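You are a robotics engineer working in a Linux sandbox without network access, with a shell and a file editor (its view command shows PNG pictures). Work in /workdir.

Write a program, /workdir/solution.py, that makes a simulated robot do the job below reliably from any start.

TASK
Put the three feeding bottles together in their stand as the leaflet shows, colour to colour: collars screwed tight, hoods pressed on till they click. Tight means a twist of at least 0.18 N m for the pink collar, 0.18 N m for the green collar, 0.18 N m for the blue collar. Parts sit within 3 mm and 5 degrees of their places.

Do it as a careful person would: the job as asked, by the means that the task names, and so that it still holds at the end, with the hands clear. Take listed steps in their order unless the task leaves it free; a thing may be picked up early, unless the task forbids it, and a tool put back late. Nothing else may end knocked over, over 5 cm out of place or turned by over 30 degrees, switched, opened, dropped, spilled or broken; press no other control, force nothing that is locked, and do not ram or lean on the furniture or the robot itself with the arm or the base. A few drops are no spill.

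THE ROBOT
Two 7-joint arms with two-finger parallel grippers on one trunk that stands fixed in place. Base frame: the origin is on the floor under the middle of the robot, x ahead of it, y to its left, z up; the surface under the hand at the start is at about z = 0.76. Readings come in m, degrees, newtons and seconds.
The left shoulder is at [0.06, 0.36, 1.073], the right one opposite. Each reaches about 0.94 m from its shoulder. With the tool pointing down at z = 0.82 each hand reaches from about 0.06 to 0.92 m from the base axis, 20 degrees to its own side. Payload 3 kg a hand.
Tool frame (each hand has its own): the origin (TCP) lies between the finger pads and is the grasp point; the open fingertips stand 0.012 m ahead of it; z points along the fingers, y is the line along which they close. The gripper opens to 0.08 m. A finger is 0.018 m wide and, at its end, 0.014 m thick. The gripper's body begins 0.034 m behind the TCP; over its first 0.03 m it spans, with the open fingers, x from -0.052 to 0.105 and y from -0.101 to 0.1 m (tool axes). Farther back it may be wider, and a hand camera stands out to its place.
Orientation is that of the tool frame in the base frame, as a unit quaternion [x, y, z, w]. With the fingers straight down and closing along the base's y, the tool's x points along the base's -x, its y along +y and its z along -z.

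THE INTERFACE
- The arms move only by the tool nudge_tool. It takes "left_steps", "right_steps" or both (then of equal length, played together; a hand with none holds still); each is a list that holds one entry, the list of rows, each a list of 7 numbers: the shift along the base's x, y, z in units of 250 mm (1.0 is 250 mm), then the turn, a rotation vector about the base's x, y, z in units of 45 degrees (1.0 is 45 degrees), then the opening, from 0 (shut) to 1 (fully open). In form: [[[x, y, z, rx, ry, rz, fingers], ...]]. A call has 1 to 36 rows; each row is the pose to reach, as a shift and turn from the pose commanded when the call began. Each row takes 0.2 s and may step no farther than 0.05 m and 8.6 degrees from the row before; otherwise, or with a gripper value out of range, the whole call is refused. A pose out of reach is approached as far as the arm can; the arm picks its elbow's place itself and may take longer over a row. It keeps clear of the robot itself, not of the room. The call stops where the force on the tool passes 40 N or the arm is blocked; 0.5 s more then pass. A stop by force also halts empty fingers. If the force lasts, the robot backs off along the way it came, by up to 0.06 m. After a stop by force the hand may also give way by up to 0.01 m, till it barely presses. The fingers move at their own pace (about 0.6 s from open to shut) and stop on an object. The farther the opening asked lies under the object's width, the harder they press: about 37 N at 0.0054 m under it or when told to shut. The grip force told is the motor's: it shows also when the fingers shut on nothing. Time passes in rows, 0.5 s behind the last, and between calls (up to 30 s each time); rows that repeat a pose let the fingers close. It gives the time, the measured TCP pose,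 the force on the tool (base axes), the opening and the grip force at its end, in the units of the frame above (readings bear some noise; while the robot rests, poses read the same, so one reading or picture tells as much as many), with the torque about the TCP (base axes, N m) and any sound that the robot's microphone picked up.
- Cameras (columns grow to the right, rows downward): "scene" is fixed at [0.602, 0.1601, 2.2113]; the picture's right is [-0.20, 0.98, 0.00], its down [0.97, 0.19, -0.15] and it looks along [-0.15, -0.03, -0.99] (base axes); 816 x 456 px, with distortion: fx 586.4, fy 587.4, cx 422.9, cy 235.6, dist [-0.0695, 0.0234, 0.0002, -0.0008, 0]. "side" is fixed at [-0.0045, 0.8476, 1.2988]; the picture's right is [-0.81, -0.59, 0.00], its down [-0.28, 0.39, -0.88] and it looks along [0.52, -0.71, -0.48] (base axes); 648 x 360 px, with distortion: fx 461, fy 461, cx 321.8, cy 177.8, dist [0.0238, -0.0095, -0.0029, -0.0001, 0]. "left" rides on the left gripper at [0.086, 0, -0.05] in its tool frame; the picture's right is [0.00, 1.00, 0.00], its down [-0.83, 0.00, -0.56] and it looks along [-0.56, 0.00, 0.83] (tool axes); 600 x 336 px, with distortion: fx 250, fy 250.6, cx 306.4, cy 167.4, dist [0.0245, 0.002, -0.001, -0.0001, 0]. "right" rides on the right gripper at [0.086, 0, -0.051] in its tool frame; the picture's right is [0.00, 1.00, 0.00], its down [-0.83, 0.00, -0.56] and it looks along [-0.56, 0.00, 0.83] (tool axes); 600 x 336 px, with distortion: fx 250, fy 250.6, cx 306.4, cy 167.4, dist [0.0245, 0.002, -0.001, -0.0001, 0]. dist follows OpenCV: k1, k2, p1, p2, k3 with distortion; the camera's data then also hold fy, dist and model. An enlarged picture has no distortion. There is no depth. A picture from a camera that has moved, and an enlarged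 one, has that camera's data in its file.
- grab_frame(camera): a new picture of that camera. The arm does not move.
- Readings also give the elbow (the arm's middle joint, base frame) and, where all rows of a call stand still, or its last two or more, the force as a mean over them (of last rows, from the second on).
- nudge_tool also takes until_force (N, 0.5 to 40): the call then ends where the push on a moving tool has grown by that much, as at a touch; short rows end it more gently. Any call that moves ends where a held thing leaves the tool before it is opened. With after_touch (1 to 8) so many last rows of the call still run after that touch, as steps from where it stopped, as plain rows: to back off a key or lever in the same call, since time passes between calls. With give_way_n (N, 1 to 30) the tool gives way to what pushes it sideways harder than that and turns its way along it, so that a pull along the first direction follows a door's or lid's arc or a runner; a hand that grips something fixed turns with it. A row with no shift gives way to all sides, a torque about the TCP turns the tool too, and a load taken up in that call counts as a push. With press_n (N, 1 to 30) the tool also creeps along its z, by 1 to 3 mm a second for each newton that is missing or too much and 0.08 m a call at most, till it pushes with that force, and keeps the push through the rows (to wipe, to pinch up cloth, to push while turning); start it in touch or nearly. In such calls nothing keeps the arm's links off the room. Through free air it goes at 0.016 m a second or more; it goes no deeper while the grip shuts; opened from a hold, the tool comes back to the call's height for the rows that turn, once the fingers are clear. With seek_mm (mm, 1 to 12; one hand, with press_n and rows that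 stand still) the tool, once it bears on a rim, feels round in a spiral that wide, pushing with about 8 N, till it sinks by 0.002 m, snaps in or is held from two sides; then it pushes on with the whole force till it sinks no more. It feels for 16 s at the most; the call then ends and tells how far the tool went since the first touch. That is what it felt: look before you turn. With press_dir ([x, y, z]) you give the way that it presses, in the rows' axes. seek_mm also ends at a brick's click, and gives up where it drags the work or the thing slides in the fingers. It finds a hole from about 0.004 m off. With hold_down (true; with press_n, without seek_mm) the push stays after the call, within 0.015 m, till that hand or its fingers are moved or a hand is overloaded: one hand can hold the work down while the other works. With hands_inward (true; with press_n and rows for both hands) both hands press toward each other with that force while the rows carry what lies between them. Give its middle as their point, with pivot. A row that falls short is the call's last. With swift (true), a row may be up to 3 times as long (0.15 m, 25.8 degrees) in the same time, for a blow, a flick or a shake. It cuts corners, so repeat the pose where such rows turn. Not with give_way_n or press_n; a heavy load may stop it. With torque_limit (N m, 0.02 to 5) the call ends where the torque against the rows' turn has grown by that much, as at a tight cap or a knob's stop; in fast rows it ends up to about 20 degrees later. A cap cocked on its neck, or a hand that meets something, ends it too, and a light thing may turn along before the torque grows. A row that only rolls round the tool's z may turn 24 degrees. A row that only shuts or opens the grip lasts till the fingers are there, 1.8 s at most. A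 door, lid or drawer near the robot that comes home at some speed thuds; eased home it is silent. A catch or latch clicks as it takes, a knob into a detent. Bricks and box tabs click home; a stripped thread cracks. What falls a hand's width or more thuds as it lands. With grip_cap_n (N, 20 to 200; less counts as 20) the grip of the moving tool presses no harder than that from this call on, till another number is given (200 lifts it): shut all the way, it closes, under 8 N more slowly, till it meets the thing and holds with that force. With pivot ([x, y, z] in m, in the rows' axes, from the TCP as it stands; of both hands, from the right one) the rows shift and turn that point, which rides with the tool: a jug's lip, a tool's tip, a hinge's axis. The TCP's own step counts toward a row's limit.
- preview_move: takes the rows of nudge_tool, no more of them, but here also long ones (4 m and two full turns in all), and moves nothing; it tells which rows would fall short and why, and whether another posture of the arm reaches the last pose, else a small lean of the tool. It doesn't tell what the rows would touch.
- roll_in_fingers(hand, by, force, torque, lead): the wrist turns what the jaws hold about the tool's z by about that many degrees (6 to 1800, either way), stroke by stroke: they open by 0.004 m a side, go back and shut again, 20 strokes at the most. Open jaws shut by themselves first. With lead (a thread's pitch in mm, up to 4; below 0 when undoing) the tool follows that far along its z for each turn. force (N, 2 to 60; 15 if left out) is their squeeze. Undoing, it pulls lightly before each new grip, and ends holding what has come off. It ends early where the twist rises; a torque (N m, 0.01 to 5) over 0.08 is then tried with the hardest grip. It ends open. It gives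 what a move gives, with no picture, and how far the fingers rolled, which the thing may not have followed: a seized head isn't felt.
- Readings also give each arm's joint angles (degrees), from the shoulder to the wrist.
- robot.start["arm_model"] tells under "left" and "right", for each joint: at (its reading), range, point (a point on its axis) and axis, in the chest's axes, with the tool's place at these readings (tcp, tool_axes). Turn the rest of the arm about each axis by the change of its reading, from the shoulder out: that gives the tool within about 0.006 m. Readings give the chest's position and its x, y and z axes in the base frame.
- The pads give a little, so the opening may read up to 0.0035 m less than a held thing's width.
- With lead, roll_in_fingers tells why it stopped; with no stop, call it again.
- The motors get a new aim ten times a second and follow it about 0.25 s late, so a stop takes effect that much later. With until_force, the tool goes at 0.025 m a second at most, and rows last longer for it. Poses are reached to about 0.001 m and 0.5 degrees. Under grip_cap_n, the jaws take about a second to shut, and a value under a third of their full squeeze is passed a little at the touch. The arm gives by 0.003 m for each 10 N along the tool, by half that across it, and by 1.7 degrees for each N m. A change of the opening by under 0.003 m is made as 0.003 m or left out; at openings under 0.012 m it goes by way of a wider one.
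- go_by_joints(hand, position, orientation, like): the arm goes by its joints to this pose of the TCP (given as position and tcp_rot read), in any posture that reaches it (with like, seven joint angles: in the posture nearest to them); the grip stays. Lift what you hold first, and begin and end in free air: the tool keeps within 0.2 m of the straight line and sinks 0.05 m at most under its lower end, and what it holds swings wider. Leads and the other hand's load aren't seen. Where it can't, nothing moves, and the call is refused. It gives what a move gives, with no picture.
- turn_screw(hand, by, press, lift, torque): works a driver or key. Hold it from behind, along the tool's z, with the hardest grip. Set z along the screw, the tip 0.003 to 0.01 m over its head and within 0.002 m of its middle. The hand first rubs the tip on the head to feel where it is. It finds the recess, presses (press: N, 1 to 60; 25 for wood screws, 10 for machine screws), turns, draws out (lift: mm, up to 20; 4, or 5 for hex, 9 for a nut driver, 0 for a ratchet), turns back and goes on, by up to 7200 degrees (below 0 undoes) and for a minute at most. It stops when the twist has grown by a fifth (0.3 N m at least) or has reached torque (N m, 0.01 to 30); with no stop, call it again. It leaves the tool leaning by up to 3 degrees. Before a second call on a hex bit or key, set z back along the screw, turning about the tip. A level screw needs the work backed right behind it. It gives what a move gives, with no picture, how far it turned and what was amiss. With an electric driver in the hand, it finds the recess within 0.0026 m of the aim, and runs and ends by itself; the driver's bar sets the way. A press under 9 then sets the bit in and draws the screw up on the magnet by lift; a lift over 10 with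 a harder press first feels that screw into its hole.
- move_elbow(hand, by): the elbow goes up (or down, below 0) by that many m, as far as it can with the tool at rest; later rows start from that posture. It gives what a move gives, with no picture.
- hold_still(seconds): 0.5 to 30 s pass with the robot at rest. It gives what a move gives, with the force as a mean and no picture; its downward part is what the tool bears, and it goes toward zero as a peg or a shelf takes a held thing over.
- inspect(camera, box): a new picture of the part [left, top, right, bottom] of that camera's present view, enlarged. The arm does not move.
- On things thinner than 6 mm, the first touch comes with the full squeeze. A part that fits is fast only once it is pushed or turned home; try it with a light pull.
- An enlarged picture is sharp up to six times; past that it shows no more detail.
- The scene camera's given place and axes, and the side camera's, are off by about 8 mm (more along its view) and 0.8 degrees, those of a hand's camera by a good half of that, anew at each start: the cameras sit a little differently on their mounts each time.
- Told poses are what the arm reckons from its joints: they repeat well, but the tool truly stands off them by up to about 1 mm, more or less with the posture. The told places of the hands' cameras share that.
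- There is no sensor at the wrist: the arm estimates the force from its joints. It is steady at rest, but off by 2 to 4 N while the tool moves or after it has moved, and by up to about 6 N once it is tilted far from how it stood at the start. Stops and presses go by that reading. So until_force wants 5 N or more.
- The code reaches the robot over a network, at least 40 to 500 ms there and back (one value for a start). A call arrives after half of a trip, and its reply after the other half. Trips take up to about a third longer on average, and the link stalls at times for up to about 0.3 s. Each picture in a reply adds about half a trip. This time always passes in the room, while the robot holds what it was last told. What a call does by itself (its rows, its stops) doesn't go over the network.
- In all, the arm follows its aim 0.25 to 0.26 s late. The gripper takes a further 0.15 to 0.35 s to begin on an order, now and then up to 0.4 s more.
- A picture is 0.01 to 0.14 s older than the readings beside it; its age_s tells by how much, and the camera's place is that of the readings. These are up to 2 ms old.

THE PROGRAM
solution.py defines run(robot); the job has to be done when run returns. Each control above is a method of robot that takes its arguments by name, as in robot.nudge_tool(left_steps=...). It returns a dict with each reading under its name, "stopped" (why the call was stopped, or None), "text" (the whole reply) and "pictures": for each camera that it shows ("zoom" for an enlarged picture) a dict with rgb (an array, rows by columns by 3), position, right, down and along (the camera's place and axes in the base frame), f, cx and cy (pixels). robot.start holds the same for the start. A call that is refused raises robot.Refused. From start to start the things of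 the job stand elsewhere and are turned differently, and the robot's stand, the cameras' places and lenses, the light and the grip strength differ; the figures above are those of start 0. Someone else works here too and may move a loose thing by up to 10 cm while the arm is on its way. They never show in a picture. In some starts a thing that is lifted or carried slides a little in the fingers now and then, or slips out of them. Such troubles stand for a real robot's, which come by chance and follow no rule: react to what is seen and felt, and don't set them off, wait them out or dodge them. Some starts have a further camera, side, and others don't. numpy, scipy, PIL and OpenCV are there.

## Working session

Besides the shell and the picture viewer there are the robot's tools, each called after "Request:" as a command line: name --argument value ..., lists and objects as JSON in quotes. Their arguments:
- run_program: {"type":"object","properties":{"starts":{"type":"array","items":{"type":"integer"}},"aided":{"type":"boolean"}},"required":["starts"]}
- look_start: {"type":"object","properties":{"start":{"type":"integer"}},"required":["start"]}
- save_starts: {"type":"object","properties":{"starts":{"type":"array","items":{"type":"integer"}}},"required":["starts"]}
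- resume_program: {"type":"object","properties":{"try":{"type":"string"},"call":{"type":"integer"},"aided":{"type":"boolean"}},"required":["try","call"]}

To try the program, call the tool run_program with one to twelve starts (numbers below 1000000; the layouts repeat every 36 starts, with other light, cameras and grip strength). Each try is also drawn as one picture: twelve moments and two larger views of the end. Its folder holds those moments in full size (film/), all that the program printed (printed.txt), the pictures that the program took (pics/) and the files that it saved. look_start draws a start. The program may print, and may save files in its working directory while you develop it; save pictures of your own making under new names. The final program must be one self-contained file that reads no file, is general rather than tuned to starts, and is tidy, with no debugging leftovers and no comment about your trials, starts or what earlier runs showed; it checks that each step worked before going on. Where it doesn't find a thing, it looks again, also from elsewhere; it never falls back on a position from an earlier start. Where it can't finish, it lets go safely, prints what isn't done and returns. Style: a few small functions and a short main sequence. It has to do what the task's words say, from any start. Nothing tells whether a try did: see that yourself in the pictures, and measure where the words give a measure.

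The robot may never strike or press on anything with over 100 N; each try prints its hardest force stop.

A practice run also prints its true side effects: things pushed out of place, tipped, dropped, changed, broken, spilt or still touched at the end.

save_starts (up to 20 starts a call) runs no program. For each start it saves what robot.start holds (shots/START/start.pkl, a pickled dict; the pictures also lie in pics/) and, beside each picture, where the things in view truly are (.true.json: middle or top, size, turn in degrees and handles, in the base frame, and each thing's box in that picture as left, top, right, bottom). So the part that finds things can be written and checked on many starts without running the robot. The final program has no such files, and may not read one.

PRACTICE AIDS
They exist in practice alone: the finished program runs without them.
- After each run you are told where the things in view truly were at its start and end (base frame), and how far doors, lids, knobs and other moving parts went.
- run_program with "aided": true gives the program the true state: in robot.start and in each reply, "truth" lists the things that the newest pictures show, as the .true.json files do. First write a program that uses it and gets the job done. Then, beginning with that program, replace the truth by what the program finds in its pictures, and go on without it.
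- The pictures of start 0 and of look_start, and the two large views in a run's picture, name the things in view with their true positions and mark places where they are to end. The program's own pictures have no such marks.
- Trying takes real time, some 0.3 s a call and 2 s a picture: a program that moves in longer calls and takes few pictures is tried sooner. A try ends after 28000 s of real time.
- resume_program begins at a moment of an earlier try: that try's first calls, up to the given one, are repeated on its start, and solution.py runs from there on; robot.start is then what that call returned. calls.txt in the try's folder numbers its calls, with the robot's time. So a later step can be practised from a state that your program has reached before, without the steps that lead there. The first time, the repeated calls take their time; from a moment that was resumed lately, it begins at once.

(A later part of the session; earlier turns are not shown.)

Request:
run_program --starts '[119,120,121,122,123,124,125,126,127,128,129,130]'

```text
start 119: the program ran to its end; ended at 1272 s after 654 calls; force stops 0; side effects: none; picture: runs/043_start119/film.png
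truly, at the start (base frame, m): bottle stand middle [0.438, 0.159, 0.776], turned 92.0 degrees; pink feeding bottle middle [0.445, 0.361, 0.817], turned 166.0 degrees; vent tube middle [0.603, 0.61, 0.771], turned -82.0 degrees; teat middle [0.327, 0.057, 0.782], turned 140.0 degrees; green feeding bottle middle [0.598, 0.442, 0.817], turned 68.0 degrees; vent tube middle [0.315, 0.334, 0.771], turned -166.0 degrees; teat middle [0.327, 0.216, 0.782], turned 154.0 degrees; blue feeding bottle middle [0.33, 0.131, 0.817], turned -170.0 degrees; vent tube middle [0.4, 0.611, 0.771], turned -178.0 degrees; teat middle [0.453, -0.082, 0.782], turned -1.0 degrees; pink collar middle [0.328, -0.037, 0.769], turned -23.0 degrees; pink hood middle [0.402, -0.167, 0.785], turned 86.0 degrees; green collar middle [0.29, -0.279, 0.769], turned -153.0 degrees; green hood middle [0.634, -0.169, 0.785], turned 19.0 degrees; blue collar middle [0.498, -0.289, 0.769], turned 8.0 degrees; blue hood middle [0.389, -0.253, 0.785], turned -53.0 degrees
truly, at the end (base frame, m): bottle stand middle [0.439, 0.159, 0.776], turned 92.0 degrees; pink feeding bottle middle [0.443, 0.074, 0.827], turned 125.0 degrees; vent tube middle [0.438, 0.158, 0.836], turned 132.0 degrees; teat middle [0.435, 0.244, 0.904], turned 126.0 degrees; green feeding bottle middle [0.438, 0.158, 0.827], turned 30.0 degrees; vent tube middle [0.443, 0.073, 0.836], turned -144.0 degrees; teat middle [0.438, 0.159, 0.904], turned 165.0 degrees; blue feeding bottle middle [0.435, 0.244, 0.827], turned 178.0 degrees; vent tube middle [0.435, 0.244, 0.836], turned -73.0 degrees; teat middle [0.443, 0.073, 0.904], turned 3.0 degrees; pink collar middle [0.443, 0.074, 0.883], turned 58.0 degrees; pink hood middle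 [0.443, 0.074, 0.91], turned 99.0 degrees; green hood middle [0.438, 0.158, 0.91], turned 48.0 degrees; blue collar middle [0.435, 0.244, 0.883], turned 157.0 degrees; blue hood middle [0.435, 0.244, 0.91], turned -5.0 degrees; drying rack middle [0.405, 0.49, 0.78], turned -90.0 degrees
The blue collar is tight at 0.45 N m.
The green collar is tight at 0.55 N m.
The pink collar is tight at 0.49 N m.
real 2514 sim 1271.8

start 120: the program ran to its end; ended at 1134 s after 635 calls; force stops 0; side effects: wh fb vent green on the floor; picture: runs/043_start120/film.png
truly, at the start (base frame, m): bottle stand middle [0.555, 0.11, 0.776], turned -17.0 degrees; pink feeding bottle middle [0.607, 0.396, 0.817], turned -49.0 degrees; vent tube middle [0.451, 0.259, 0.771], turned -95.0 degrees; teat middle [0.646, -0.063, 0.782], turned -71.0 degrees; green feeding bottle middle [0.56, 0.3, 0.817], turned -42.0 degrees; vent tube middle [0.759, 0.414, 0.771], turned 129.0 degrees; teat middle [0.739, -0.157, 0.782], turned -109.0 degrees; blue feeding bottle middle [0.445, 0.376, 0.817], turned -66.0 degrees; vent tube middle [0.654, 0.278, 0.771], turned 63.0 degrees; teat middle [0.831, -0.224, 0.782], turned 15.0 degrees; pink collar middle [0.642, -0.156, 0.769], turned 25.0 degrees; pink hood middle [0.688, -0.298, 0.785], turned 0.0 degrees; green collar middle [0.429, -0.108, 0.769], turned -21.0 degrees; green hood middle [0.435, -0.336, 0.785], turned -16.0 degrees; blue collar middle [0.513, -0.122, 0.769], turned -1.0 degrees; blue hood middle [0.577, -0.259, 0.785], turned -56.0 degrees
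truly, at the end (base frame, m): bottle stand middle [0.556, 0.111, 0.776], turned -17.0 degrees; pink feeding bottle middle [0.475, 0.136, 0.827], turned -90.0 degrees; vent tube middle [0.638, 0.086, 0.836], turned 115.0 degrees; teat middle [0.638, 0.086, 0.904], turned -64.0 degrees; green feeding bottle middle [0.556, 0.11, 0.827], turned -63.0 degrees; vent tube middle [-0.36, 0.24, 0.011], turned -39.0 degrees; teat middle [0.556, 0.11, 0.904], turned -88.0 degrees; blue feeding bottle middle [0.638, 0.085, 0.827], turned -106.0 degrees; vent tube middle [0.556, 0.11, 0.836], turned -71.0 degrees; teat middle [0.831, -0.224, 0.782], turned 15.0 degrees; pink collar middle [0.642, -0.156, 0.769], turned 25.0 degrees; pink hood middle [0.688, -0.298, 0.785], turned 0.0 degrees; green collar middle [0.556, 0.11, 0.883], turned 74.0 degrees; green hood middle [0.556, 0.11, 0.91], turned 13.0 degrees; blue collar middle [0.638, 0.085, 0.883], turned 98.0 degrees; blue hood middle [0.638, 0.085, 0.91], turned -29.0 degrees
Trouble: the tube slipped out of the fingers.
Trouble: no tube for the pink bottle is to be seen.
Trouble: no tube for the pink bottle is to be seen.
Trouble: no tube for the pink bottle is to be seen.
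Trouble: no tube for the pink bottle is to be seen.
Trouble: no tube for the pink bottle is to be seen.
The blue collar is tight at 0.58 N m.
The green collar is tight at 0.50 N m.
Not done: the pink bottle lacks its vent tube and all that comes after.
real 2116 sim 1133.8

start 121: the program ran to its end; ended at 1471 s after 849 calls; force stops 1, the hardest at 40 N; side effects: none; picture: runs/043_start121/film.png
truly, at the start (base frame, m): bottle stand middle [0.474, 0.091, 0.776], turned -93.0 degrees; pink feeding bottle middle [0.357, 0.26, 0.817], turned -128.0 degrees; vent tube middle [0.263, 0.122, 0.771], turned 5.0 degrees; teat middle [0.338, -0.353, 0.782], turned -177.0 degrees; green feeding bottle middle [0.366, 0.135, 0.817], turned -120.0 degrees; vent tube middle [0.404, 0.548, 0.771], turned -178.0 degrees; teat middle [0.271, -0.044, 0.782], turned -101.0 degrees; blue feeding bottle middle [0.464, 0.274, 0.817], turned 94.0 degrees; vent tube middle [0.506, 0.511, 0.771], turned -105.0 degrees; teat middle [0.551, -0.27, 0.782], turned -177.0 degrees; pink collar middle [0.629, -0.184, 0.769], turned -155.0 degrees; pink hood middle [0.41, -0.342, 0.785], turned -3.0 degrees; green collar middle [0.341, 0.035, 0.769], turned 117.0 degrees; green hood middle [0.561, -0.375, 0.785], turned 150.0 degrees; blue collar middle [0.451, -0.238, 0.769], turned 99.0 degrees; blue hood middle [0.353, -0.221, 0.785], turned 56.0 degrees
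truly, at the end (base frame, m): bottle stand middle [0.474, 0.091, 0.776], turned -92.0 degrees; pink feeding bottle middle [0.477, 0.176, 0.827], turned -136.0 degrees; vent tube middle [0.474, 0.091, 0.836], turned -127.0 degrees; teat middle [0.477, 0.176, 0.904], turned -121.0 degrees; green feeding bottle middle [0.474, 0.09, 0.827], turned -141.0 degrees; vent tube middle [0.478, 0.175, 0.836], turned -52.0 degrees; teat middle [0.473, 0.09, 0.904], turned -107.0 degrees; blue feeding bottle middle [0.471, 0.005, 0.827], turned 56.0 degrees; vent tube middle [0.471, 0.005, 0.836], turned -24.0 degrees; teat middle [0.471, 0.005, 0.904], turned -165.0 degrees; pink collar middle [0.477, 0.176, 0.883], turned -37.0 degrees; pink hood middle [0.477, 0.176, 0.91], turned 40.0 degrees; green collar middle [0.474, 0.09, 0.883], turned -101.0 degrees; green hood middle [0.474, 0.09, 0.91], turned -165.0 degrees; blue collar middle [0.471, 0.005, 0.883], turned -155.0 degrees; blue hood middle [0.471, 0.005, 0.91], turned 66.0 degrees
Trouble: the tube does not stay put in the fingers.
Trouble: something on the table has moved.
Trouble: something on the table has moved.
Trouble: something on the table has moved.
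Trouble: the green collar is not seen where it was.
The blue collar is tight at 0.66 N m.
The green collar is tight at 0.39 N m.
The pink collar is tight at 0.41 N m.
real 3087 sim 1470.7

start 122: the program ran to its end; ended at 1270 s after 678 calls; force stops 0; side effects: none; picture: runs/043_start122/film.png
truly, at the start (base frame, m): bottle stand middle [0.48, 0.097, 0.776], turned -89.0 degrees; pink feeding bottle middle [0.36, 0.596, 0.817], turned 125.0 degrees; vent tube middle [0.277, 0.553, 0.771], turned 173.0 degrees; teat middle [0.291, -0.041, 0.782], turned 102.0 degrees; green feeding bottle middle [0.363, 0.099, 0.817], turned 28.0 degrees; vent tube middle [0.609, 0.466, 0.771], turned 17.0 degrees; teat middle [0.337, -0.351, 0.782], turned -26.0 degrees; blue feeding bottle middle [0.382, 0.391, 0.817], turned -19.0 degrees; vent tube middle [0.362, 0.225, 0.771], turned -3.0 degrees; teat middle [0.547, -0.316, 0.782], turned 170.0 degrees; pink collar middle [0.536, -0.241, 0.769], turned -101.0 degrees; pink hood middle [0.5, -0.124, 0.785], turned 97.0 degrees; green collar middle [0.279, 0.14, 0.769], turned -100.0 degrees; green hood middle [0.352, -0.205, 0.785], turned -38.0 degrees; blue collar middle [0.405, -0.106, 0.769], turned -39.0 degrees; blue hood middle [0.61, -0.154, 0.785], turned 150.0 degrees
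truly, at the end (base frame, m): bottle stand middle [0.481, 0.097, 0.776], turned -89.0 degrees; pink feeding bottle middle [0.48, 0.183, 0.827], turned 58.0 degrees; vent tube middle [0.481, 0.013, 0.836], turned -136.0 degrees; teat middle [0.479, 0.097, 0.904], turned 86.0 degrees; green feeding bottle middle [0.48, 0.097, 0.827], turned 12.0 degrees; vent tube middle [0.479, 0.097, 0.836], turned -117.0 degrees; teat middle [0.48, 0.184, 0.904], turned -33.0 degrees; blue feeding bottle middle [0.481, 0.012, 0.827], turned -73.0 degrees; vent tube middle [0.48, 0.184, 0.836], turned -164.0 degrees; teat middle [0.481, 0.013, 0.904], turned -166.0 degrees; pink collar middle [0.48, 0.183, 0.883], turned 10.0 degrees; pink hood middle [0.48, 0.183, 0.91], turned 111.0 degrees; green collar middle [0.48, 0.097, 0.883], turned -24.0 degrees; green hood middle [0.48, 0.097, 0.91], turned -10.0 degrees; blue collar middle [0.481, 0.012, 0.883], turned 73.0 degrees; blue hood middle [0.481, 0.012, 0.91], turned 163.0 degrees
Trouble: the blue collar is not seen where it was.
The blue collar is tight at 0.53 N m.
The green collar is tight at 0.57 N m.
The pink collar is tight at 0.58 N m.
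real 2592 sim 1269.9

start 123: the program ran to its end; ended at 1098 s after 668 calls; force stops 4, the hardest at 40 N; side effects: none; picture: runs/043_start123/film.png
truly, at the start (base frame, m): bottle stand middle [0.396, 0.077, 0.776], turned 26.0 degrees; pink feeding bottle middle [0.482, 0.297, 0.817], turned -99.0 degrees; vent tube middle [0.285, 0.447, 0.775], turned -134.0 degrees; teat middle [0.304, -0.342, 0.782], turned 8.0 degrees; green feeding bottle middle [0.393, 0.279, 0.817], turned -76.0 degrees; vent tube middle [0.595, 0.496, 0.771], turned -69.0 degrees; teat middle [0.591, -0.26, 0.782], turned -174.0 degrees; blue feeding bottle middle [0.307, 0.269, 0.817], turned -147.0 degrees; vent tube middle [0.443, 0.45, 0.778], turned 36.0 degrees; teat middle [0.452, -0.069, 0.782], turned 97.0 degrees; pink collar middle [0.519, -0.196, 0.769], turned -88.0 degrees; pink hood middle [0.439, -0.282, 0.785], turned 96.0 degrees; green collar middle [0.305, -0.171, 0.769], turned -74.0 degrees; green hood middle [0.561, -0.382, 0.785], turned 124.0 degrees; blue collar middle [0.357, -0.081, 0.769], turned -124.0 degrees; blue hood middle [0.282, -0.256, 0.785], turned -21.0 degrees
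truly, at the end (base frame, m): bottle stand middle [0.397, 0.078, 0.776], turned 26.0 degrees; pink feeding bottle middle [0.319, 0.04, 0.827], turned -162.0 degrees; vent tube middle [0.319, 0.039, 0.836], turned -108.0 degrees; teat middle [0.319, 0.04, 0.904], turned -10.0 degrees; green feeding bottle middle [0.397, 0.077, 0.827], turned -93.0 degrees; vent tube middle [0.472, 0.115, 0.836], turned -30.0 degrees; teat middle [0.472, 0.115, 0.904], turned -145.0 degrees; blue feeding bottle middle [0.472, 0.115, 0.827], turned -166.0 degrees; vent tube middle [0.397, 0.078, 0.836], turned -135.0 degrees; teat middle [0.397, 0.077, 0.904], turned 102.0 degrees; pink collar middle [0.319, 0.04, 0.883], turned 44.0 degrees; pink hood middle [0.319, 0.04, 0.91], turned 152.0 degrees; green collar middle [0.397, 0.077, 0.883], turned 34.0 degrees; green hood middle [0.397, 0.077, 0.91], turned -175.0 degrees; blue collar middle [0.472, 0.115, 0.883], turned -37.0 degrees; blue hood middle [0.472, 0.115, 0.91], turned 4.0 degrees
The blue collar is tight at 0.61 N m.
The green collar is tight at 0.39 N m.
The pink collar is tight at 0.61 N m.
real 2299 sim 1097.6

start 124: the program ran to its end; ended at 1175 s after 636 calls; force stops 3, the hardest at 40 N; side effects: none; picture: runs/043_start124/film.png
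truly, at the start (base frame, m): bottle stand middle [0.457, 0.142, 0.776], turned -93.0 degrees; pink feeding bottle middle [0.314, 0.294, 0.817], turned 92.0 degrees; vent tube middle [0.31, 0.205, 0.771], turned 106.0 degrees; teat middle [0.382, -0.113, 0.782], turned -106.0 degrees; green feeding bottle middle [0.652, 0.47, 0.817], turned -16.0 degrees; vent tube middle [0.558, 0.592, 0.771], turned -119.0 degrees; teat middle [0.59, -0.147, 0.782], turned 18.0 degrees; blue feeding bottle middle [0.336, 0.398, 0.817], turned 73.0 degrees; vent tube middle [0.397, 0.608, 0.771], turned -63.0 degrees; teat middle [0.621, -0.262, 0.782], turned 103.0 degrees; pink collar middle [0.381, -0.043, 0.769], turned -99.0 degrees; pink hood middle [0.391, -0.209, 0.785], turned -25.0 degrees; green collar middle [0.281, -0.036, 0.769], turned 149.0 degrees; green hood middle [0.282, -0.166, 0.785], turned -102.0 degrees; blue collar middle [0.331, 0.119, 0.769], turned -101.0 degrees; blue hood middle [0.487, -0.089, 0.785], turned -74.0 degrees
truly, at the end (base frame, m): bottle stand middle [0.457, 0.142, 0.776], turned -93.0 degrees; pink feeding bottle middle [0.461, 0.226, 0.827], turned -151.0 degrees; vent tube middle [0.461, 0.226, 0.836], turned 0.0 degrees; green feeding bottle middle [0.457, 0.141, 0.827], turned -61.0 degrees; vent tube middle [0.457, 0.14, 0.836], turned -49.0 degrees; teat middle [0.453, 0.056, 0.904], turned 38.0 degrees; blue feeding bottle middle [0.453, 0.056, 0.827], turned 22.0 degrees; vent tube middle [0.453, 0.056, 0.836], turned -2.0 degrees; pink hood middle [0.461, 0.226, 0.91], turned 5.0 degrees; green collar middle [0.457, 0.141, 0.883], turned -131.0 degrees; green hood middle [0.457, 0.141, 0.91], turned -90.0 degrees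; blue collar middle [0.453, 0.056, 0.883], turned -22.0 degrees; blue hood middle [0.453, 0.056, 0.91], turned -56.0 degrees; drying rack middle [0.387, 0.528, 0.78], turned -86.0 degrees
The blue collar is tight at 0.54 N m.
The green collar is tight at 0.66 N m.
The pink collar is tight at 0.39 N m.
real 2486 sim 1174.2

start 125: the program ran to its end; ended at 1350 s after 760 calls; force stops 0; side effects: wh fb vent pink on the floor; picture: runs/043_start125/film.png
truly, at the start (base frame, m): bottle stand middle [0.623, 0.088, 0.776], turned -75.0 degrees; pink feeding bottle middle [0.498, 0.12, 0.817], turned 101.0 degrees; vent tube middle [0.583, 0.304, 0.771], turned -23.0 degrees; teat middle [0.408, -0.225, 0.782], turned -154.0 degrees; green feeding bottle middle [0.571, 0.53, 0.817], turned -174.0 degrees; vent tube middle [0.638, 0.294, 0.771], turned 48.0 degrees; teat middle [0.645, -0.128, 0.782], turned 112.0 degrees; blue feeding bottle middle [0.462, 0.275, 0.817], turned -153.0 degrees; vent tube middle [0.381, 0.42, 0.766], turned 92.0 degrees; teat middle [0.691, -0.26, 0.782], turned 56.0 degrees; pink collar middle [0.478, 0.014, 0.769], turned -156.0 degrees; pink hood middle [0.746, -0.338, 0.785], turned -2.0 degrees; green collar middle [0.522, -0.39, 0.769], turned 116.0 degrees; green hood middle [0.496, -0.239, 0.785], turned 62.0 degrees; blue collar middle [0.44, -0.103, 0.769], turned -145.0 degrees; blue hood middle [0.545, -0.105, 0.785], turned 0.0 degrees
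truly, at the end (base frame, m): bottle stand middle [0.623, 0.088, 0.776], turned -75.0 degrees; pink feeding bottle middle [0.6, 0.17, 0.827], turned 117.0 degrees; vent tube middle [-0.966, 0.399, 0.011], turned -28.0 degrees; teat middle [0.408, -0.225, 0.782], turned -154.0 degrees; green feeding bottle middle [0.622, 0.088, 0.827], turned 141.0 degrees; vent tube middle [0.638, 0.294, 0.771], turned 48.0 degrees; teat middle [0.645, -0.128, 0.782], turned 112.0 degrees; blue feeding bottle middle [0.643, 0.005, 0.827], turned -171.0 degrees; vent tube middle [0.643, 0.005, 0.836], turned -52.0 degrees; teat middle [0.691, -0.26, 0.782], turned 56.0 degrees; pink collar middle [0.478, 0.014, 0.769], turned -156.0 degrees; pink hood middle [0.746, -0.338, 0.785], turned -2.0 degrees; green collar middle [0.522, -0.39, 0.769], turned 116.0 degrees; green hood middle [0.496, -0.239, 0.785], turned 62.0 degrees; blue collar middle [0.44, -0.103, 0.769], turned -145.0 degrees; blue hood middle [0.545, -0.105, 0.785], turned 0.0 degrees
Trouble: the blue bottle slipped out of the fingers.
Trouble: the tube has swung in the fingers.
Trouble: something on the table has moved.
Trouble: something on the table has moved.
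Trouble: there is no room to put the tube down.
Trouble: there is no room to put the tube down.
Trouble: there is no room to put the tube down.
Trouble: there is no room to put the tube down.
Trouble: there is no room to put the tube down.
Trouble: there is no room to put the tube down.
Trouble: there is no room to put the tube down.
Trouble: there is no room to put the tube down.
Trouble: there is no room to put the tube down.
Trouble: there is no room to put the tube down.
Trouble: there is no room to put the tube down.
Trouble: there is no room to put the tube down.
Trouble: there is no room to put the tube down.
Trouble: there is no room to put the tube down.
Trouble: there is no room to put the tube down.
Trouble: there is no room to put the tube down.
Trouble: there is no room to put the tube down.
Trouble: there is no room to put the tube down.
Trouble: there is no room to put the tube down.
Trouble: there is no room to put the tube down.
Trouble: there is no room to put the tube down.
Trouble: there is no room to put the tube down.
Trouble: there is no room to put the tube down.
Trouble: there is no room to put the tube down.
Trouble: there is no room to put the tube down.
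Trouble: there is no room to put the tube down.
Not done: the pink bottle lacks its vent tube and all that comes after.
Not done: the green bottle lacks its vent tube and all that comes after.
Not done: the blue bottle lacks its teat and all that comes after.
real 3126 sim 1350.0

start 126: the program ran to its end; ended at 1227 s after 718 calls; force stops 0; side effects: none; picture: runs/043_start126/film.png
truly, at the start (base frame, m): bottle stand middle [0.508, 0.139, 0.776], turned 96.0 degrees; pink feeding bottle middle [0.368, 0.255, 0.817], turned -12.0 degrees; vent tube middle [0.518, 0.466, 0.775], turned -2.0 degrees; teat middle [0.311, -0.003, 0.782], turned -113.0 degrees; green feeding bottle middle [0.558, 0.355, 0.817], turned -168.0 degrees; vent tube middle [0.712, 0.423, 0.771], turned 118.0 degrees; teat middle [0.511, -0.233, 0.782], turned 169.0 degrees; blue feeding bottle middle [0.356, 0.372, 0.817], turned 9.0 degrees; vent tube middle [0.641, 0.564, 0.771], turned -177.0 degrees; teat middle [0.529, -0.054, 0.782], turned 149.0 degrees; pink collar middle [0.393, -0.017, 0.769], turned -54.0 degrees; pink hood middle [0.503, -0.316, 0.785], turned -117.0 degrees; green collar middle [0.3, -0.285, 0.769], turned 158.0 degrees; green hood middle [0.356, -0.133, 0.785], turned -96.0 degrees; blue collar middle [0.362, 0.095, 0.769], turned -141.0 degrees; blue hood middle [0.602, -0.258, 0.785], turned -98.0 degrees
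truly, at the end (base frame, m): bottle stand middle [0.508, 0.139, 0.776], turned 96.0 degrees; pink feeding bottle middle [0.516, 0.054, 0.827], turned -47.0 degrees; vent tube middle [0.507, 0.138, 0.836], turned -141.0 degrees; teat middle [0.516, 0.053, 0.904], turned -160.0 degrees; green feeding bottle middle [0.507, 0.138, 0.827], turned 133.0 degrees; vent tube middle [0.516, 0.053, 0.836], turned -90.0 degrees; teat middle [0.507, 0.137, 0.904], turned -174.0 degrees; blue feeding bottle middle [0.499, 0.223, 0.827], turned -6.0 degrees; vent tube middle [0.499, 0.223, 0.836], turned -59.0 degrees; teat middle [0.499, 0.223, 0.904], turned 165.0 degrees; pink collar middle [0.516, 0.054, 0.883], turned 26.0 degrees; pink hood middle [0.516, 0.054, 0.91], turned -86.0 degrees; green collar middle [0.507, 0.138, 0.883], turned -175.0 degrees; green hood middle [0.507, 0.138, 0.91], turned -173.0 degrees; blue collar middle [0.499, 0.223, 0.883], turned -78.0 degrees; blue hood middle [0.499, 0.223, 0.91], turned -56.0 degrees
Trouble: the teat is not seen where it was.
Trouble: the teat is not seen where it was.
The blue collar is tight at 0.36 N m.
The green collar is tight at 0.63 N m.
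The pink collar is tight at 0.52 N m.
real 2496 sim 1226.5

start 127: the program ran to its end; ended at 1191 s after 665 calls; force stops 1, the hardest at 40 N; side effects: none; picture: runs/043_start127/film.png
truly, at the start (base frame, m): bottle stand middle [0.429, 0.119, 0.776], turned 60.0 degrees; pink feeding bottle middle [0.5, 0.387, 0.817], turned 120.0 degrees; vent tube middle [0.499, 0.574, 0.771], turned -97.0 degrees; teat middle [0.6, 0.041, 0.782], turned 58.0 degrees; green feeding bottle middle [0.61, 0.331, 0.817], turned -95.0 degrees; vent tube middle [0.473, 0.294, 0.771], turned 106.0 degrees; teat middle [0.591, 0.24, 0.782], turned 101.0 degrees; blue feeding bottle middle [0.394, 0.365, 0.817], turned 132.0 degrees; vent tube middle [0.702, 0.491, 0.771], turned -177.0 degrees; teat middle [0.699, -0.326, 0.782], turned 102.0 degrees; pink collar middle [0.69, -0.21, 0.769], turned 100.0 degrees; pink hood middle [0.566, -0.198, 0.785], turned 72.0 degrees; green collar middle [0.348, -0.09, 0.769], turned -133.0 degrees; green hood middle [0.454, -0.307, 0.785], turned 21.0 degrees; blue collar middle [0.456, -0.168, 0.769], turned -73.0 degrees; blue hood middle [0.506, -0.067, 0.785], turned -32.0 degrees
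truly, at the end (base frame, m): bottle stand middle [0.429, 0.119, 0.776], turned 60.0 degrees; pink feeding bottle middle [0.387, 0.045, 0.827], turned 76.0 degrees; vent tube middle [0.387, 0.045, 0.836], turned -119.0 degrees; teat middle [0.472, 0.193, 0.904], turned 64.0 degrees; green feeding bottle middle [0.43, 0.118, 0.827], turned -139.0 degrees; vent tube middle [0.472, 0.193, 0.836], turned -111.0 degrees; teat middle [0.387, 0.045, 0.904], turned 70.0 degrees; blue feeding bottle middle [0.472, 0.192, 0.827], turned 98.0 degrees; vent tube middle [0.43, 0.118, 0.836], turned -85.0 degrees; teat middle [0.43, 0.119, 0.904], turned 142.0 degrees; pink collar middle [0.387, 0.045, 0.883], turned -129.0 degrees; pink hood middle [0.387, 0.045, 0.91], turned 99.0 degrees; green collar middle [0.43, 0.118, 0.883], turned -53.0 degrees; green hood middle [0.43, 0.118, 0.91], turned 63.0 degrees; blue collar middle [0.472, 0.192, 0.883], turned 31.0 degrees; blue hood middle [0.472, 0.192, 0.91], turned -19.0 degrees
Trouble: the tube does not stay put in the fingers.
The blue collar is tight at 0.89 N m.
The green collar is tight at 0.53 N m.
The pink collar is tight at 0.53 N m.
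real 2441 sim 1191.1

start 128: the program ran to its end; ended at 1076 s after 627 calls; force stops 3, the hardest at 40 N; side effects: none; picture: runs/043_start128/film.png
truly, at the start (base frame, m): bottle stand middle [0.58, 0.164, 0.776], turned -86.0 degrees; pink feeding bottle middle [0.822, 0.434, 0.817], turned 0.0 degrees; vent tube middle [0.44, 0.476, 0.771], turned 34.0 degrees; teat middle [0.433, -0.094, 0.782], turned -107.0 degrees; green feeding bottle middle [0.45, 0.23, 0.817], turned -121.0 degrees; vent tube middle [0.467, 0.619, 0.771], turned 41.0 degrees; teat middle [0.474, 0.149, 0.782], turned -91.0 degrees; blue feeding bottle middle [0.517, 0.362, 0.817], turned 146.0 degrees; vent tube middle [0.595, 0.5, 0.775], turned 163.0 degrees; teat middle [0.673, 0.036, 0.782], turned 81.0 degrees; pink collar middle [0.646, -0.066, 0.769], turned 119.0 degrees; pink hood middle [0.621, -0.3, 0.785], turned 101.0 degrees; green collar middle [0.434, -0.318, 0.769], turned -60.0 degrees; green hood middle [0.518, -0.136, 0.785], turned -89.0 degrees; blue collar middle [0.471, 0.058, 0.769], turned -114.0 degrees; blue hood middle [0.543, -0.044, 0.785], turned 93.0 degrees
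truly, at the end (base frame, m): bottle stand middle [0.581, 0.164, 0.776], turned -86.0 degrees; pink feeding bottle middle [0.575, 0.248, 0.827], turned -83.0 degrees; vent tube middle [0.575, 0.248, 0.836], turned -22.0 degrees; teat middle [0.581, 0.164, 0.904], turned 163.0 degrees; green feeding bottle middle [0.581, 0.164, 0.827], turned 138.0 degrees; vent tube middle [0.587, 0.078, 0.836], turned -55.0 degrees; blue feeding bottle middle [0.587, 0.079, 0.827], turned 108.0 degrees; vent tube middle [0.582, 0.165, 0.836], turned -163.0 degrees; teat middle [0.575, 0.248, 0.904], turned -126.0 degrees; pink collar middle [0.575, 0.248, 0.883], turned -45.0 degrees; pink hood middle [0.575, 0.248, 0.91], turned 127.0 degrees; green collar middle [0.581, 0.164, 0.883], turned 60.0 degrees; green hood middle [0.581, 0.164, 0.91], turned -45.0 degrees; blue collar middle [0.587, 0.079, 0.883], turned -36.0 degrees; blue hood middle [0.587, 0.079, 0.91], turned 96.0 degrees; drying rack middle [0.555, 0.49, 0.78], turned -90.0 degrees
The blue collar is tight at 0.64 N m.
The green collar is tight at 0.73 N m.
The pink collar is tight at 0.60 N m.
real 2280 sim 1076.2

start 129: the program ran to its end; ended at 1186 s after 718 calls; force stops 1, the hardest at 40 N; side effects: none; picture: runs/043_start129/film.png
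truly, at the start (base frame, m): bottle stand middle [0.533, 0.062, 0.776], turned -87.0 degrees; pink feeding bottle middle [0.483, 0.292, 0.817], turned -90.0 degrees; vent tube middle [0.349, 0.186, 0.771], turned 24.0 degrees; teat middle [0.371, 0.067, 0.782], turned -22.0 degrees; green feeding bottle middle [0.576, 0.318, 0.817], turned -4.0 degrees; vent tube middle [0.636, 0.553, 0.775], turned 81.0 degrees; teat middle [0.564, 0.239, 0.782], turned 16.0 degrees; blue feeding bottle middle [0.489, 0.544, 0.817], turned -99.0 degrees; vent tube middle [0.432, 0.378, 0.771], turned 176.0 degrees; teat middle [0.492, -0.274, 0.782], turned -103.0 degrees; pink collar middle [0.483, -0.358, 0.769], turned -32.0 degrees; pink hood middle [0.569, -0.175, 0.785], turned 33.0 degrees; green collar middle [0.39, -0.106, 0.769], turned -151.0 degrees; green hood middle [0.343, -0.317, 0.785], turned 15.0 degrees; blue collar middle [0.463, -0.193, 0.769], turned 177.0 degrees; blue hood middle [0.707, -0.259, 0.785], turned 27.0 degrees
truly, at the end (base frame, m): bottle stand middle [0.534, 0.062, 0.776], turned -87.0 degrees; pink feeding bottle middle [0.53, 0.146, 0.827], turned -114.0 degrees; vent tube middle [0.53, 0.146, 0.836], turned -43.0 degrees; teat middle [0.532, 0.062, 0.904], turned -36.0 degrees; green feeding bottle middle [0.533, 0.061, 0.827], turned -37.0 degrees; vent tube middle [0.533, 0.061, 0.836], turned -109.0 degrees; teat middle [0.53, 0.146, 0.904], turned -9.0 degrees; blue feeding bottle middle [0.538, -0.024, 0.827], turned -167.0 degrees; vent tube middle [0.538, -0.024, 0.836], turned -41.0 degrees; teat middle [0.538, -0.025, 0.904], turned -80.0 degrees; pink collar middle [0.53, 0.146, 0.883], turned 93.0 degrees; pink hood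 middle [0.53, 0.146, 0.91], turned 68.0 degrees; green collar middle [0.533, 0.061, 0.883], turned -48.0 degrees; green hood middle [0.533, 0.061, 0.91], turned 118.0 degrees; blue collar middle [0.538, -0.024, 0.883], turned -67.0 degrees; blue hood middle [0.538, -0.024, 0.91], turned 72.0 degrees
Trouble: something on the table has moved.
The blue collar is tight at 0.63 N m.
The green collar is tight at 0.68 N m.
The pink collar is tight at 0.47 N m.
Trouble: something on the table has moved.
real 2471 sim 1185.4

start 130: the program ran to its end; ended at 1115 s after 656 calls; force stops 2, the hardest at 40 N; side effects: none; picture: runs/043_start130/film.png
truly, at the start (base frame, m): bottle stand middle [0.583, 0.153, 0.776], turned -107.0 degrees; pink feeding bottle middle [0.443, 0.18, 0.817], turned -72.0 degrees; vent tube middle [0.663, 0.568, 0.771], turned -121.0 degrees; teat middle [0.435, 0.057, 0.782], turned -16.0 degrees; green feeding bottle middle [0.606, 0.394, 0.817], turned -119.0 degrees; vent tube middle [0.445, 0.592, 0.771], turned -152.0 degrees; teat middle [0.677, -0.156, 0.782], turned -120.0 degrees; blue feeding bottle middle [0.517, 0.374, 0.817], turned -98.0 degrees; vent tube middle [0.435, 0.276, 0.771], turned -168.0 degrees; teat middle [0.589, -0.064, 0.782], turned -22.0 degrees; pink collar middle [0.483, -0.097, 0.769], turned 22.0 degrees; pink hood middle [0.568, -0.208, 0.785], turned -73.0 degrees; green collar middle [0.646, -0.325, 0.769], turned 15.0 degrees; green hood middle [0.486, -0.204, 0.785], turned -74.0 degrees; blue collar middle [0.477, -0.301, 0.769], turned -127.0 degrees; blue hood middle [0.805, -0.121, 0.785], turned -30.0 degrees
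truly, at the end (base frame, m): bottle stand middle [0.584, 0.153, 0.776], turned -107.0 degrees; pink feeding bottle middle [0.61, 0.235, 0.827], turned -58.0 degrees; vent tube middle [0.609, 0.234, 0.836], turned -26.0 degrees; teat middle [0.558, 0.071, 0.904], turned -13.0 degrees; green feeding bottle middle [0.585, 0.153, 0.827], turned -112.0 degrees; vent tube middle [0.558, 0.071, 0.836], turned -75.0 degrees; teat middle [0.585, 0.152, 0.904], turned -59.0 degrees; blue feeding bottle middle [0.558, 0.072, 0.827], turned -138.0 degrees; vent tube middle [0.585, 0.152, 0.836], turned -39.0 degrees; teat middle [0.61, 0.234, 0.904], turned -150.0 degrees; pink collar middle [0.61, 0.235, 0.883], turned 92.0 degrees; pink hood middle [0.61, 0.235, 0.91], turned -57.0 degrees; green collar middle [0.585, 0.153, 0.883], turned 178.0 degrees; green hood middle [0.585, 0.153, 0.91], turned -85.0 degrees; blue collar middle [0.558, 0.072, 0.883], turned -3.0 degrees; blue hood middle [0.558, 0.072, 0.91], turned -17.0 degrees
Trouble: something on the table has moved.
The blue collar is tight at 0.69 N m.
The green collar is tight at 0.42 N m.
The pink collar is tight at 0.45 N m.
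real 2247 sim 1115.2
```

```bash
cd /workdir && cat ctx.sh && . ./ctx.sh; R=043 ctx 120 "slipped" 30 12 | cut -c1-260
```

```text
ctx () 
{ 
    grep -n "$2" runs/${R:-034}_start$1/trace.txt | sed -n "${5:-1}p" | cut -d: -f1 | { 
        read n;
        sed -n "$((n-$3)),$((n+$4))p" runs/${R:-034}_start$1/trace.txt | sed 's/stopped in row \([0-9]*\).*as was asked/STOP/; s/; the commanded.* q/ q/; s/, /,/g; s/  */ /g' | cut -c1-190
    }
}
 177 333.2 l carry [0.5012,0.3005,0.925] F [0.7,-1.1,0.9] Tz -0.1 w 0.0069 q [-4,-1,7,143,24,46,-125]
 178 335.4 l go [0.5015,0.3,0.8458] F [0.4,-1.4,0.1] Tz 0.03 w 0.0069 q [6,14,1,135,3,48,-175]
 179 335.4 look 46 left confirm
 179 335.4 fit check_load tube moved [-0.6,0.3,1.6] turned 0.0 match 1.00 [-0.0094,0.0003,0.0116]
 180 337.2 l lay_down [0.5012,0.3,0.8165] F [0.5,-1.2,1.1] Tz -0.14 w 0.0069 q [6,19,1,135,3,45,-175]
 181 339.9 l touch [0.5016,0.3,0.7808] F [1.2,-1.3,1.3] Tz 0.07 w 0.0069 STOP; the c q [6,24,2,134,2,40,-175]
 182 341.3 l jaws [0.5017,0.3,0.7808] F [1.1,-1.3,1.4] Tz 0.07 w 0.0248 q [6,24,2,134,2,40,-175]
 183 342.8 l rise [0.5011,0.3002,0.8408] F [0.7,-0.4,0.1] Tz -0.16 w 0.0248 q [5,15,2,135,2,48,-174]
 184 342.8 look 47 left lay_down
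 184 342.8 fit lay_down tube moved [-1.0,-1.8,0.0] turned 0.9 match 0.82 [0.4891,0.2981,0.7722]
 185 345.4 l rise [0.5013,0.2996,0.9807] F [0.5,-0.8,0.0] Tz -0.14 w 0.0248 q [4,-1,3,131,2,68,-174]
 185 345.4 == pick left tube cost 1.2 open 0.054
 186 351.3 l go [0.5408,0.2976,0.9833] F [0.4,-0.9,1.9] Tz -0.05 w 0.0248 q [7,20,-1,103,4,98,4]
 187 351.3 look 48 left confirm
 188 353.0 l jaws [0.5407,0.2974,0.9832] F [0.8,-0.5,1.8] Tz -0.05 w 0.0538 q [7,20,-1,103,4,98,4]
 189 355.5 l pick [0.5407,0.2975,0.8376] F [0.9,-1.4,0.8] Tz -0.1 w 0.0538 q [7,33,-1,106,4,81,3]
 190 355.5 look 49 left pick
 190 355.5 fit pick tube moved [-0.1,-0.0,2.2] turned 0.6 match 0.96 [0.489,0.2981,0.7745]
 190 355.5 fit pick tube moved [0.0,-0.0,0.0] turned 0.0 match 0.95 [0.489,0.2981,0.7745]
 191 357.0 l pick [0.5398,0.2983,0.8251] F [1.4,-1.0,1.0] Tz 0.11 w 0.0538 q [7,34,-1,107,4,79,4]
 192 359.7 l pick [0.5406,0.2973,0.7844] F [0.9,-1.9,1.1] Tz 0.01 w 0.0538 q [7,40,-1,105,4,76,3]
 193 361.9 l jaws [0.5406,0.2973,0.7844] F [-0.2,-0.9,1.0] Tz 0.11 w 0.0373 q [7,40,-1,105,4,76,3]
 194 363.2 l rise [0.5403,0.2971,0.8142] F [0.8,-0.6,0.8] Tz -0.13 w 0.0373 q [7,36,-1,106,4,79,3]
 195 363.2 look 50 left pick
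 195 363.2 fit check_load tube moved [-0.7,-0.2,1.1] turned 0.0 match 0.97 [0.0316,-0.0002,0.0425]
 195 363.2 == line_up left pink
 196 365.2 l carry [0.5261,0.2597,0.8146] F [1.3,-0.1,1.9] Tz 0.06 w 0.0373 q [9,35,1,108,6,78,6]
 197 366.6 l rise [0.5258,0.2599,0.8527] F [0.9,-0.2,0.7] Tz -0.03 w 0.0373 q [9,30,1,109,6,82,6]
 198 368.3 l rise [0.5256,0.2603,0.9276] F [1.2,0.8,1.0] Tz 0.11 w 0.0373 q [8,23,1,108,6,90,7]
 199 369.5 l carry [0.5075,0.2133,0.9271] F [0.5,-0.1,1.8] Tz 0.03 w 0.0281 stopped in row 3 (left hand): the held thing left the tool q [11,22,3,110,8,88,11]
 199 369.5 !! the tube slipped out of the fingers
 199 369.5 == recover
 200 370.9 l jaws [0.5076,0.2134,0.9271] F [0.7,-0.1,2.6] Tz 0.03 w 0.0455 heard: thud,thud,thud,thud q [11,22,3,110,8,88,11]
 201 372.3 l back_off [0.5336,0.2136,0.9573] F [1.5,0.5,1.6] Tz 0.15 w 0.0455 q [11,23,3,103,8,94,11]
 202 374.2 l rise [0.5336,0.2136,1.0571] F [1.0,-0.9,1.6] Tz 0.02 w 0.0455 q [10,18,3,96,8,106,13]
 203 376.8 l park [0.3697,0.5004,1.1702] F [1.7,-0.6,-0.5] Tz -0.01 w 0.0455 q [-22,-34,0,135,-4,88,-22]
 204 379.1 l go [0.5198,0.1993,1.1705] F [1.2,-1.0,0.0] Tz 0.06 w 0.0455 q [17,-7,1,111,3,86,18]
 205 379.1 look 51 left overview
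 206 381.6 l go [0.3697,0.5,1.17] F [0.6,-1.5,1.7] Tz 0.02 w 0.0455 q [-22,-34,0,135,-4,88,-22]
 207 381.6 look 52 left overview
 208 383.7 r go [0.5198,-0.1993,1.1698] F [0.5,-0.9,1.3] Tz 0.01 w 0.0541 q [17,-7,1,111,3,86,17]
 209 383.7 look 53 right overview
 210 386.0 r go [0.36,-0.0195,1.1702] F [0.1,0.7,0.8] Tz -0.11 w 0.0541 q [44,-15,2,119,8,83,44]
```

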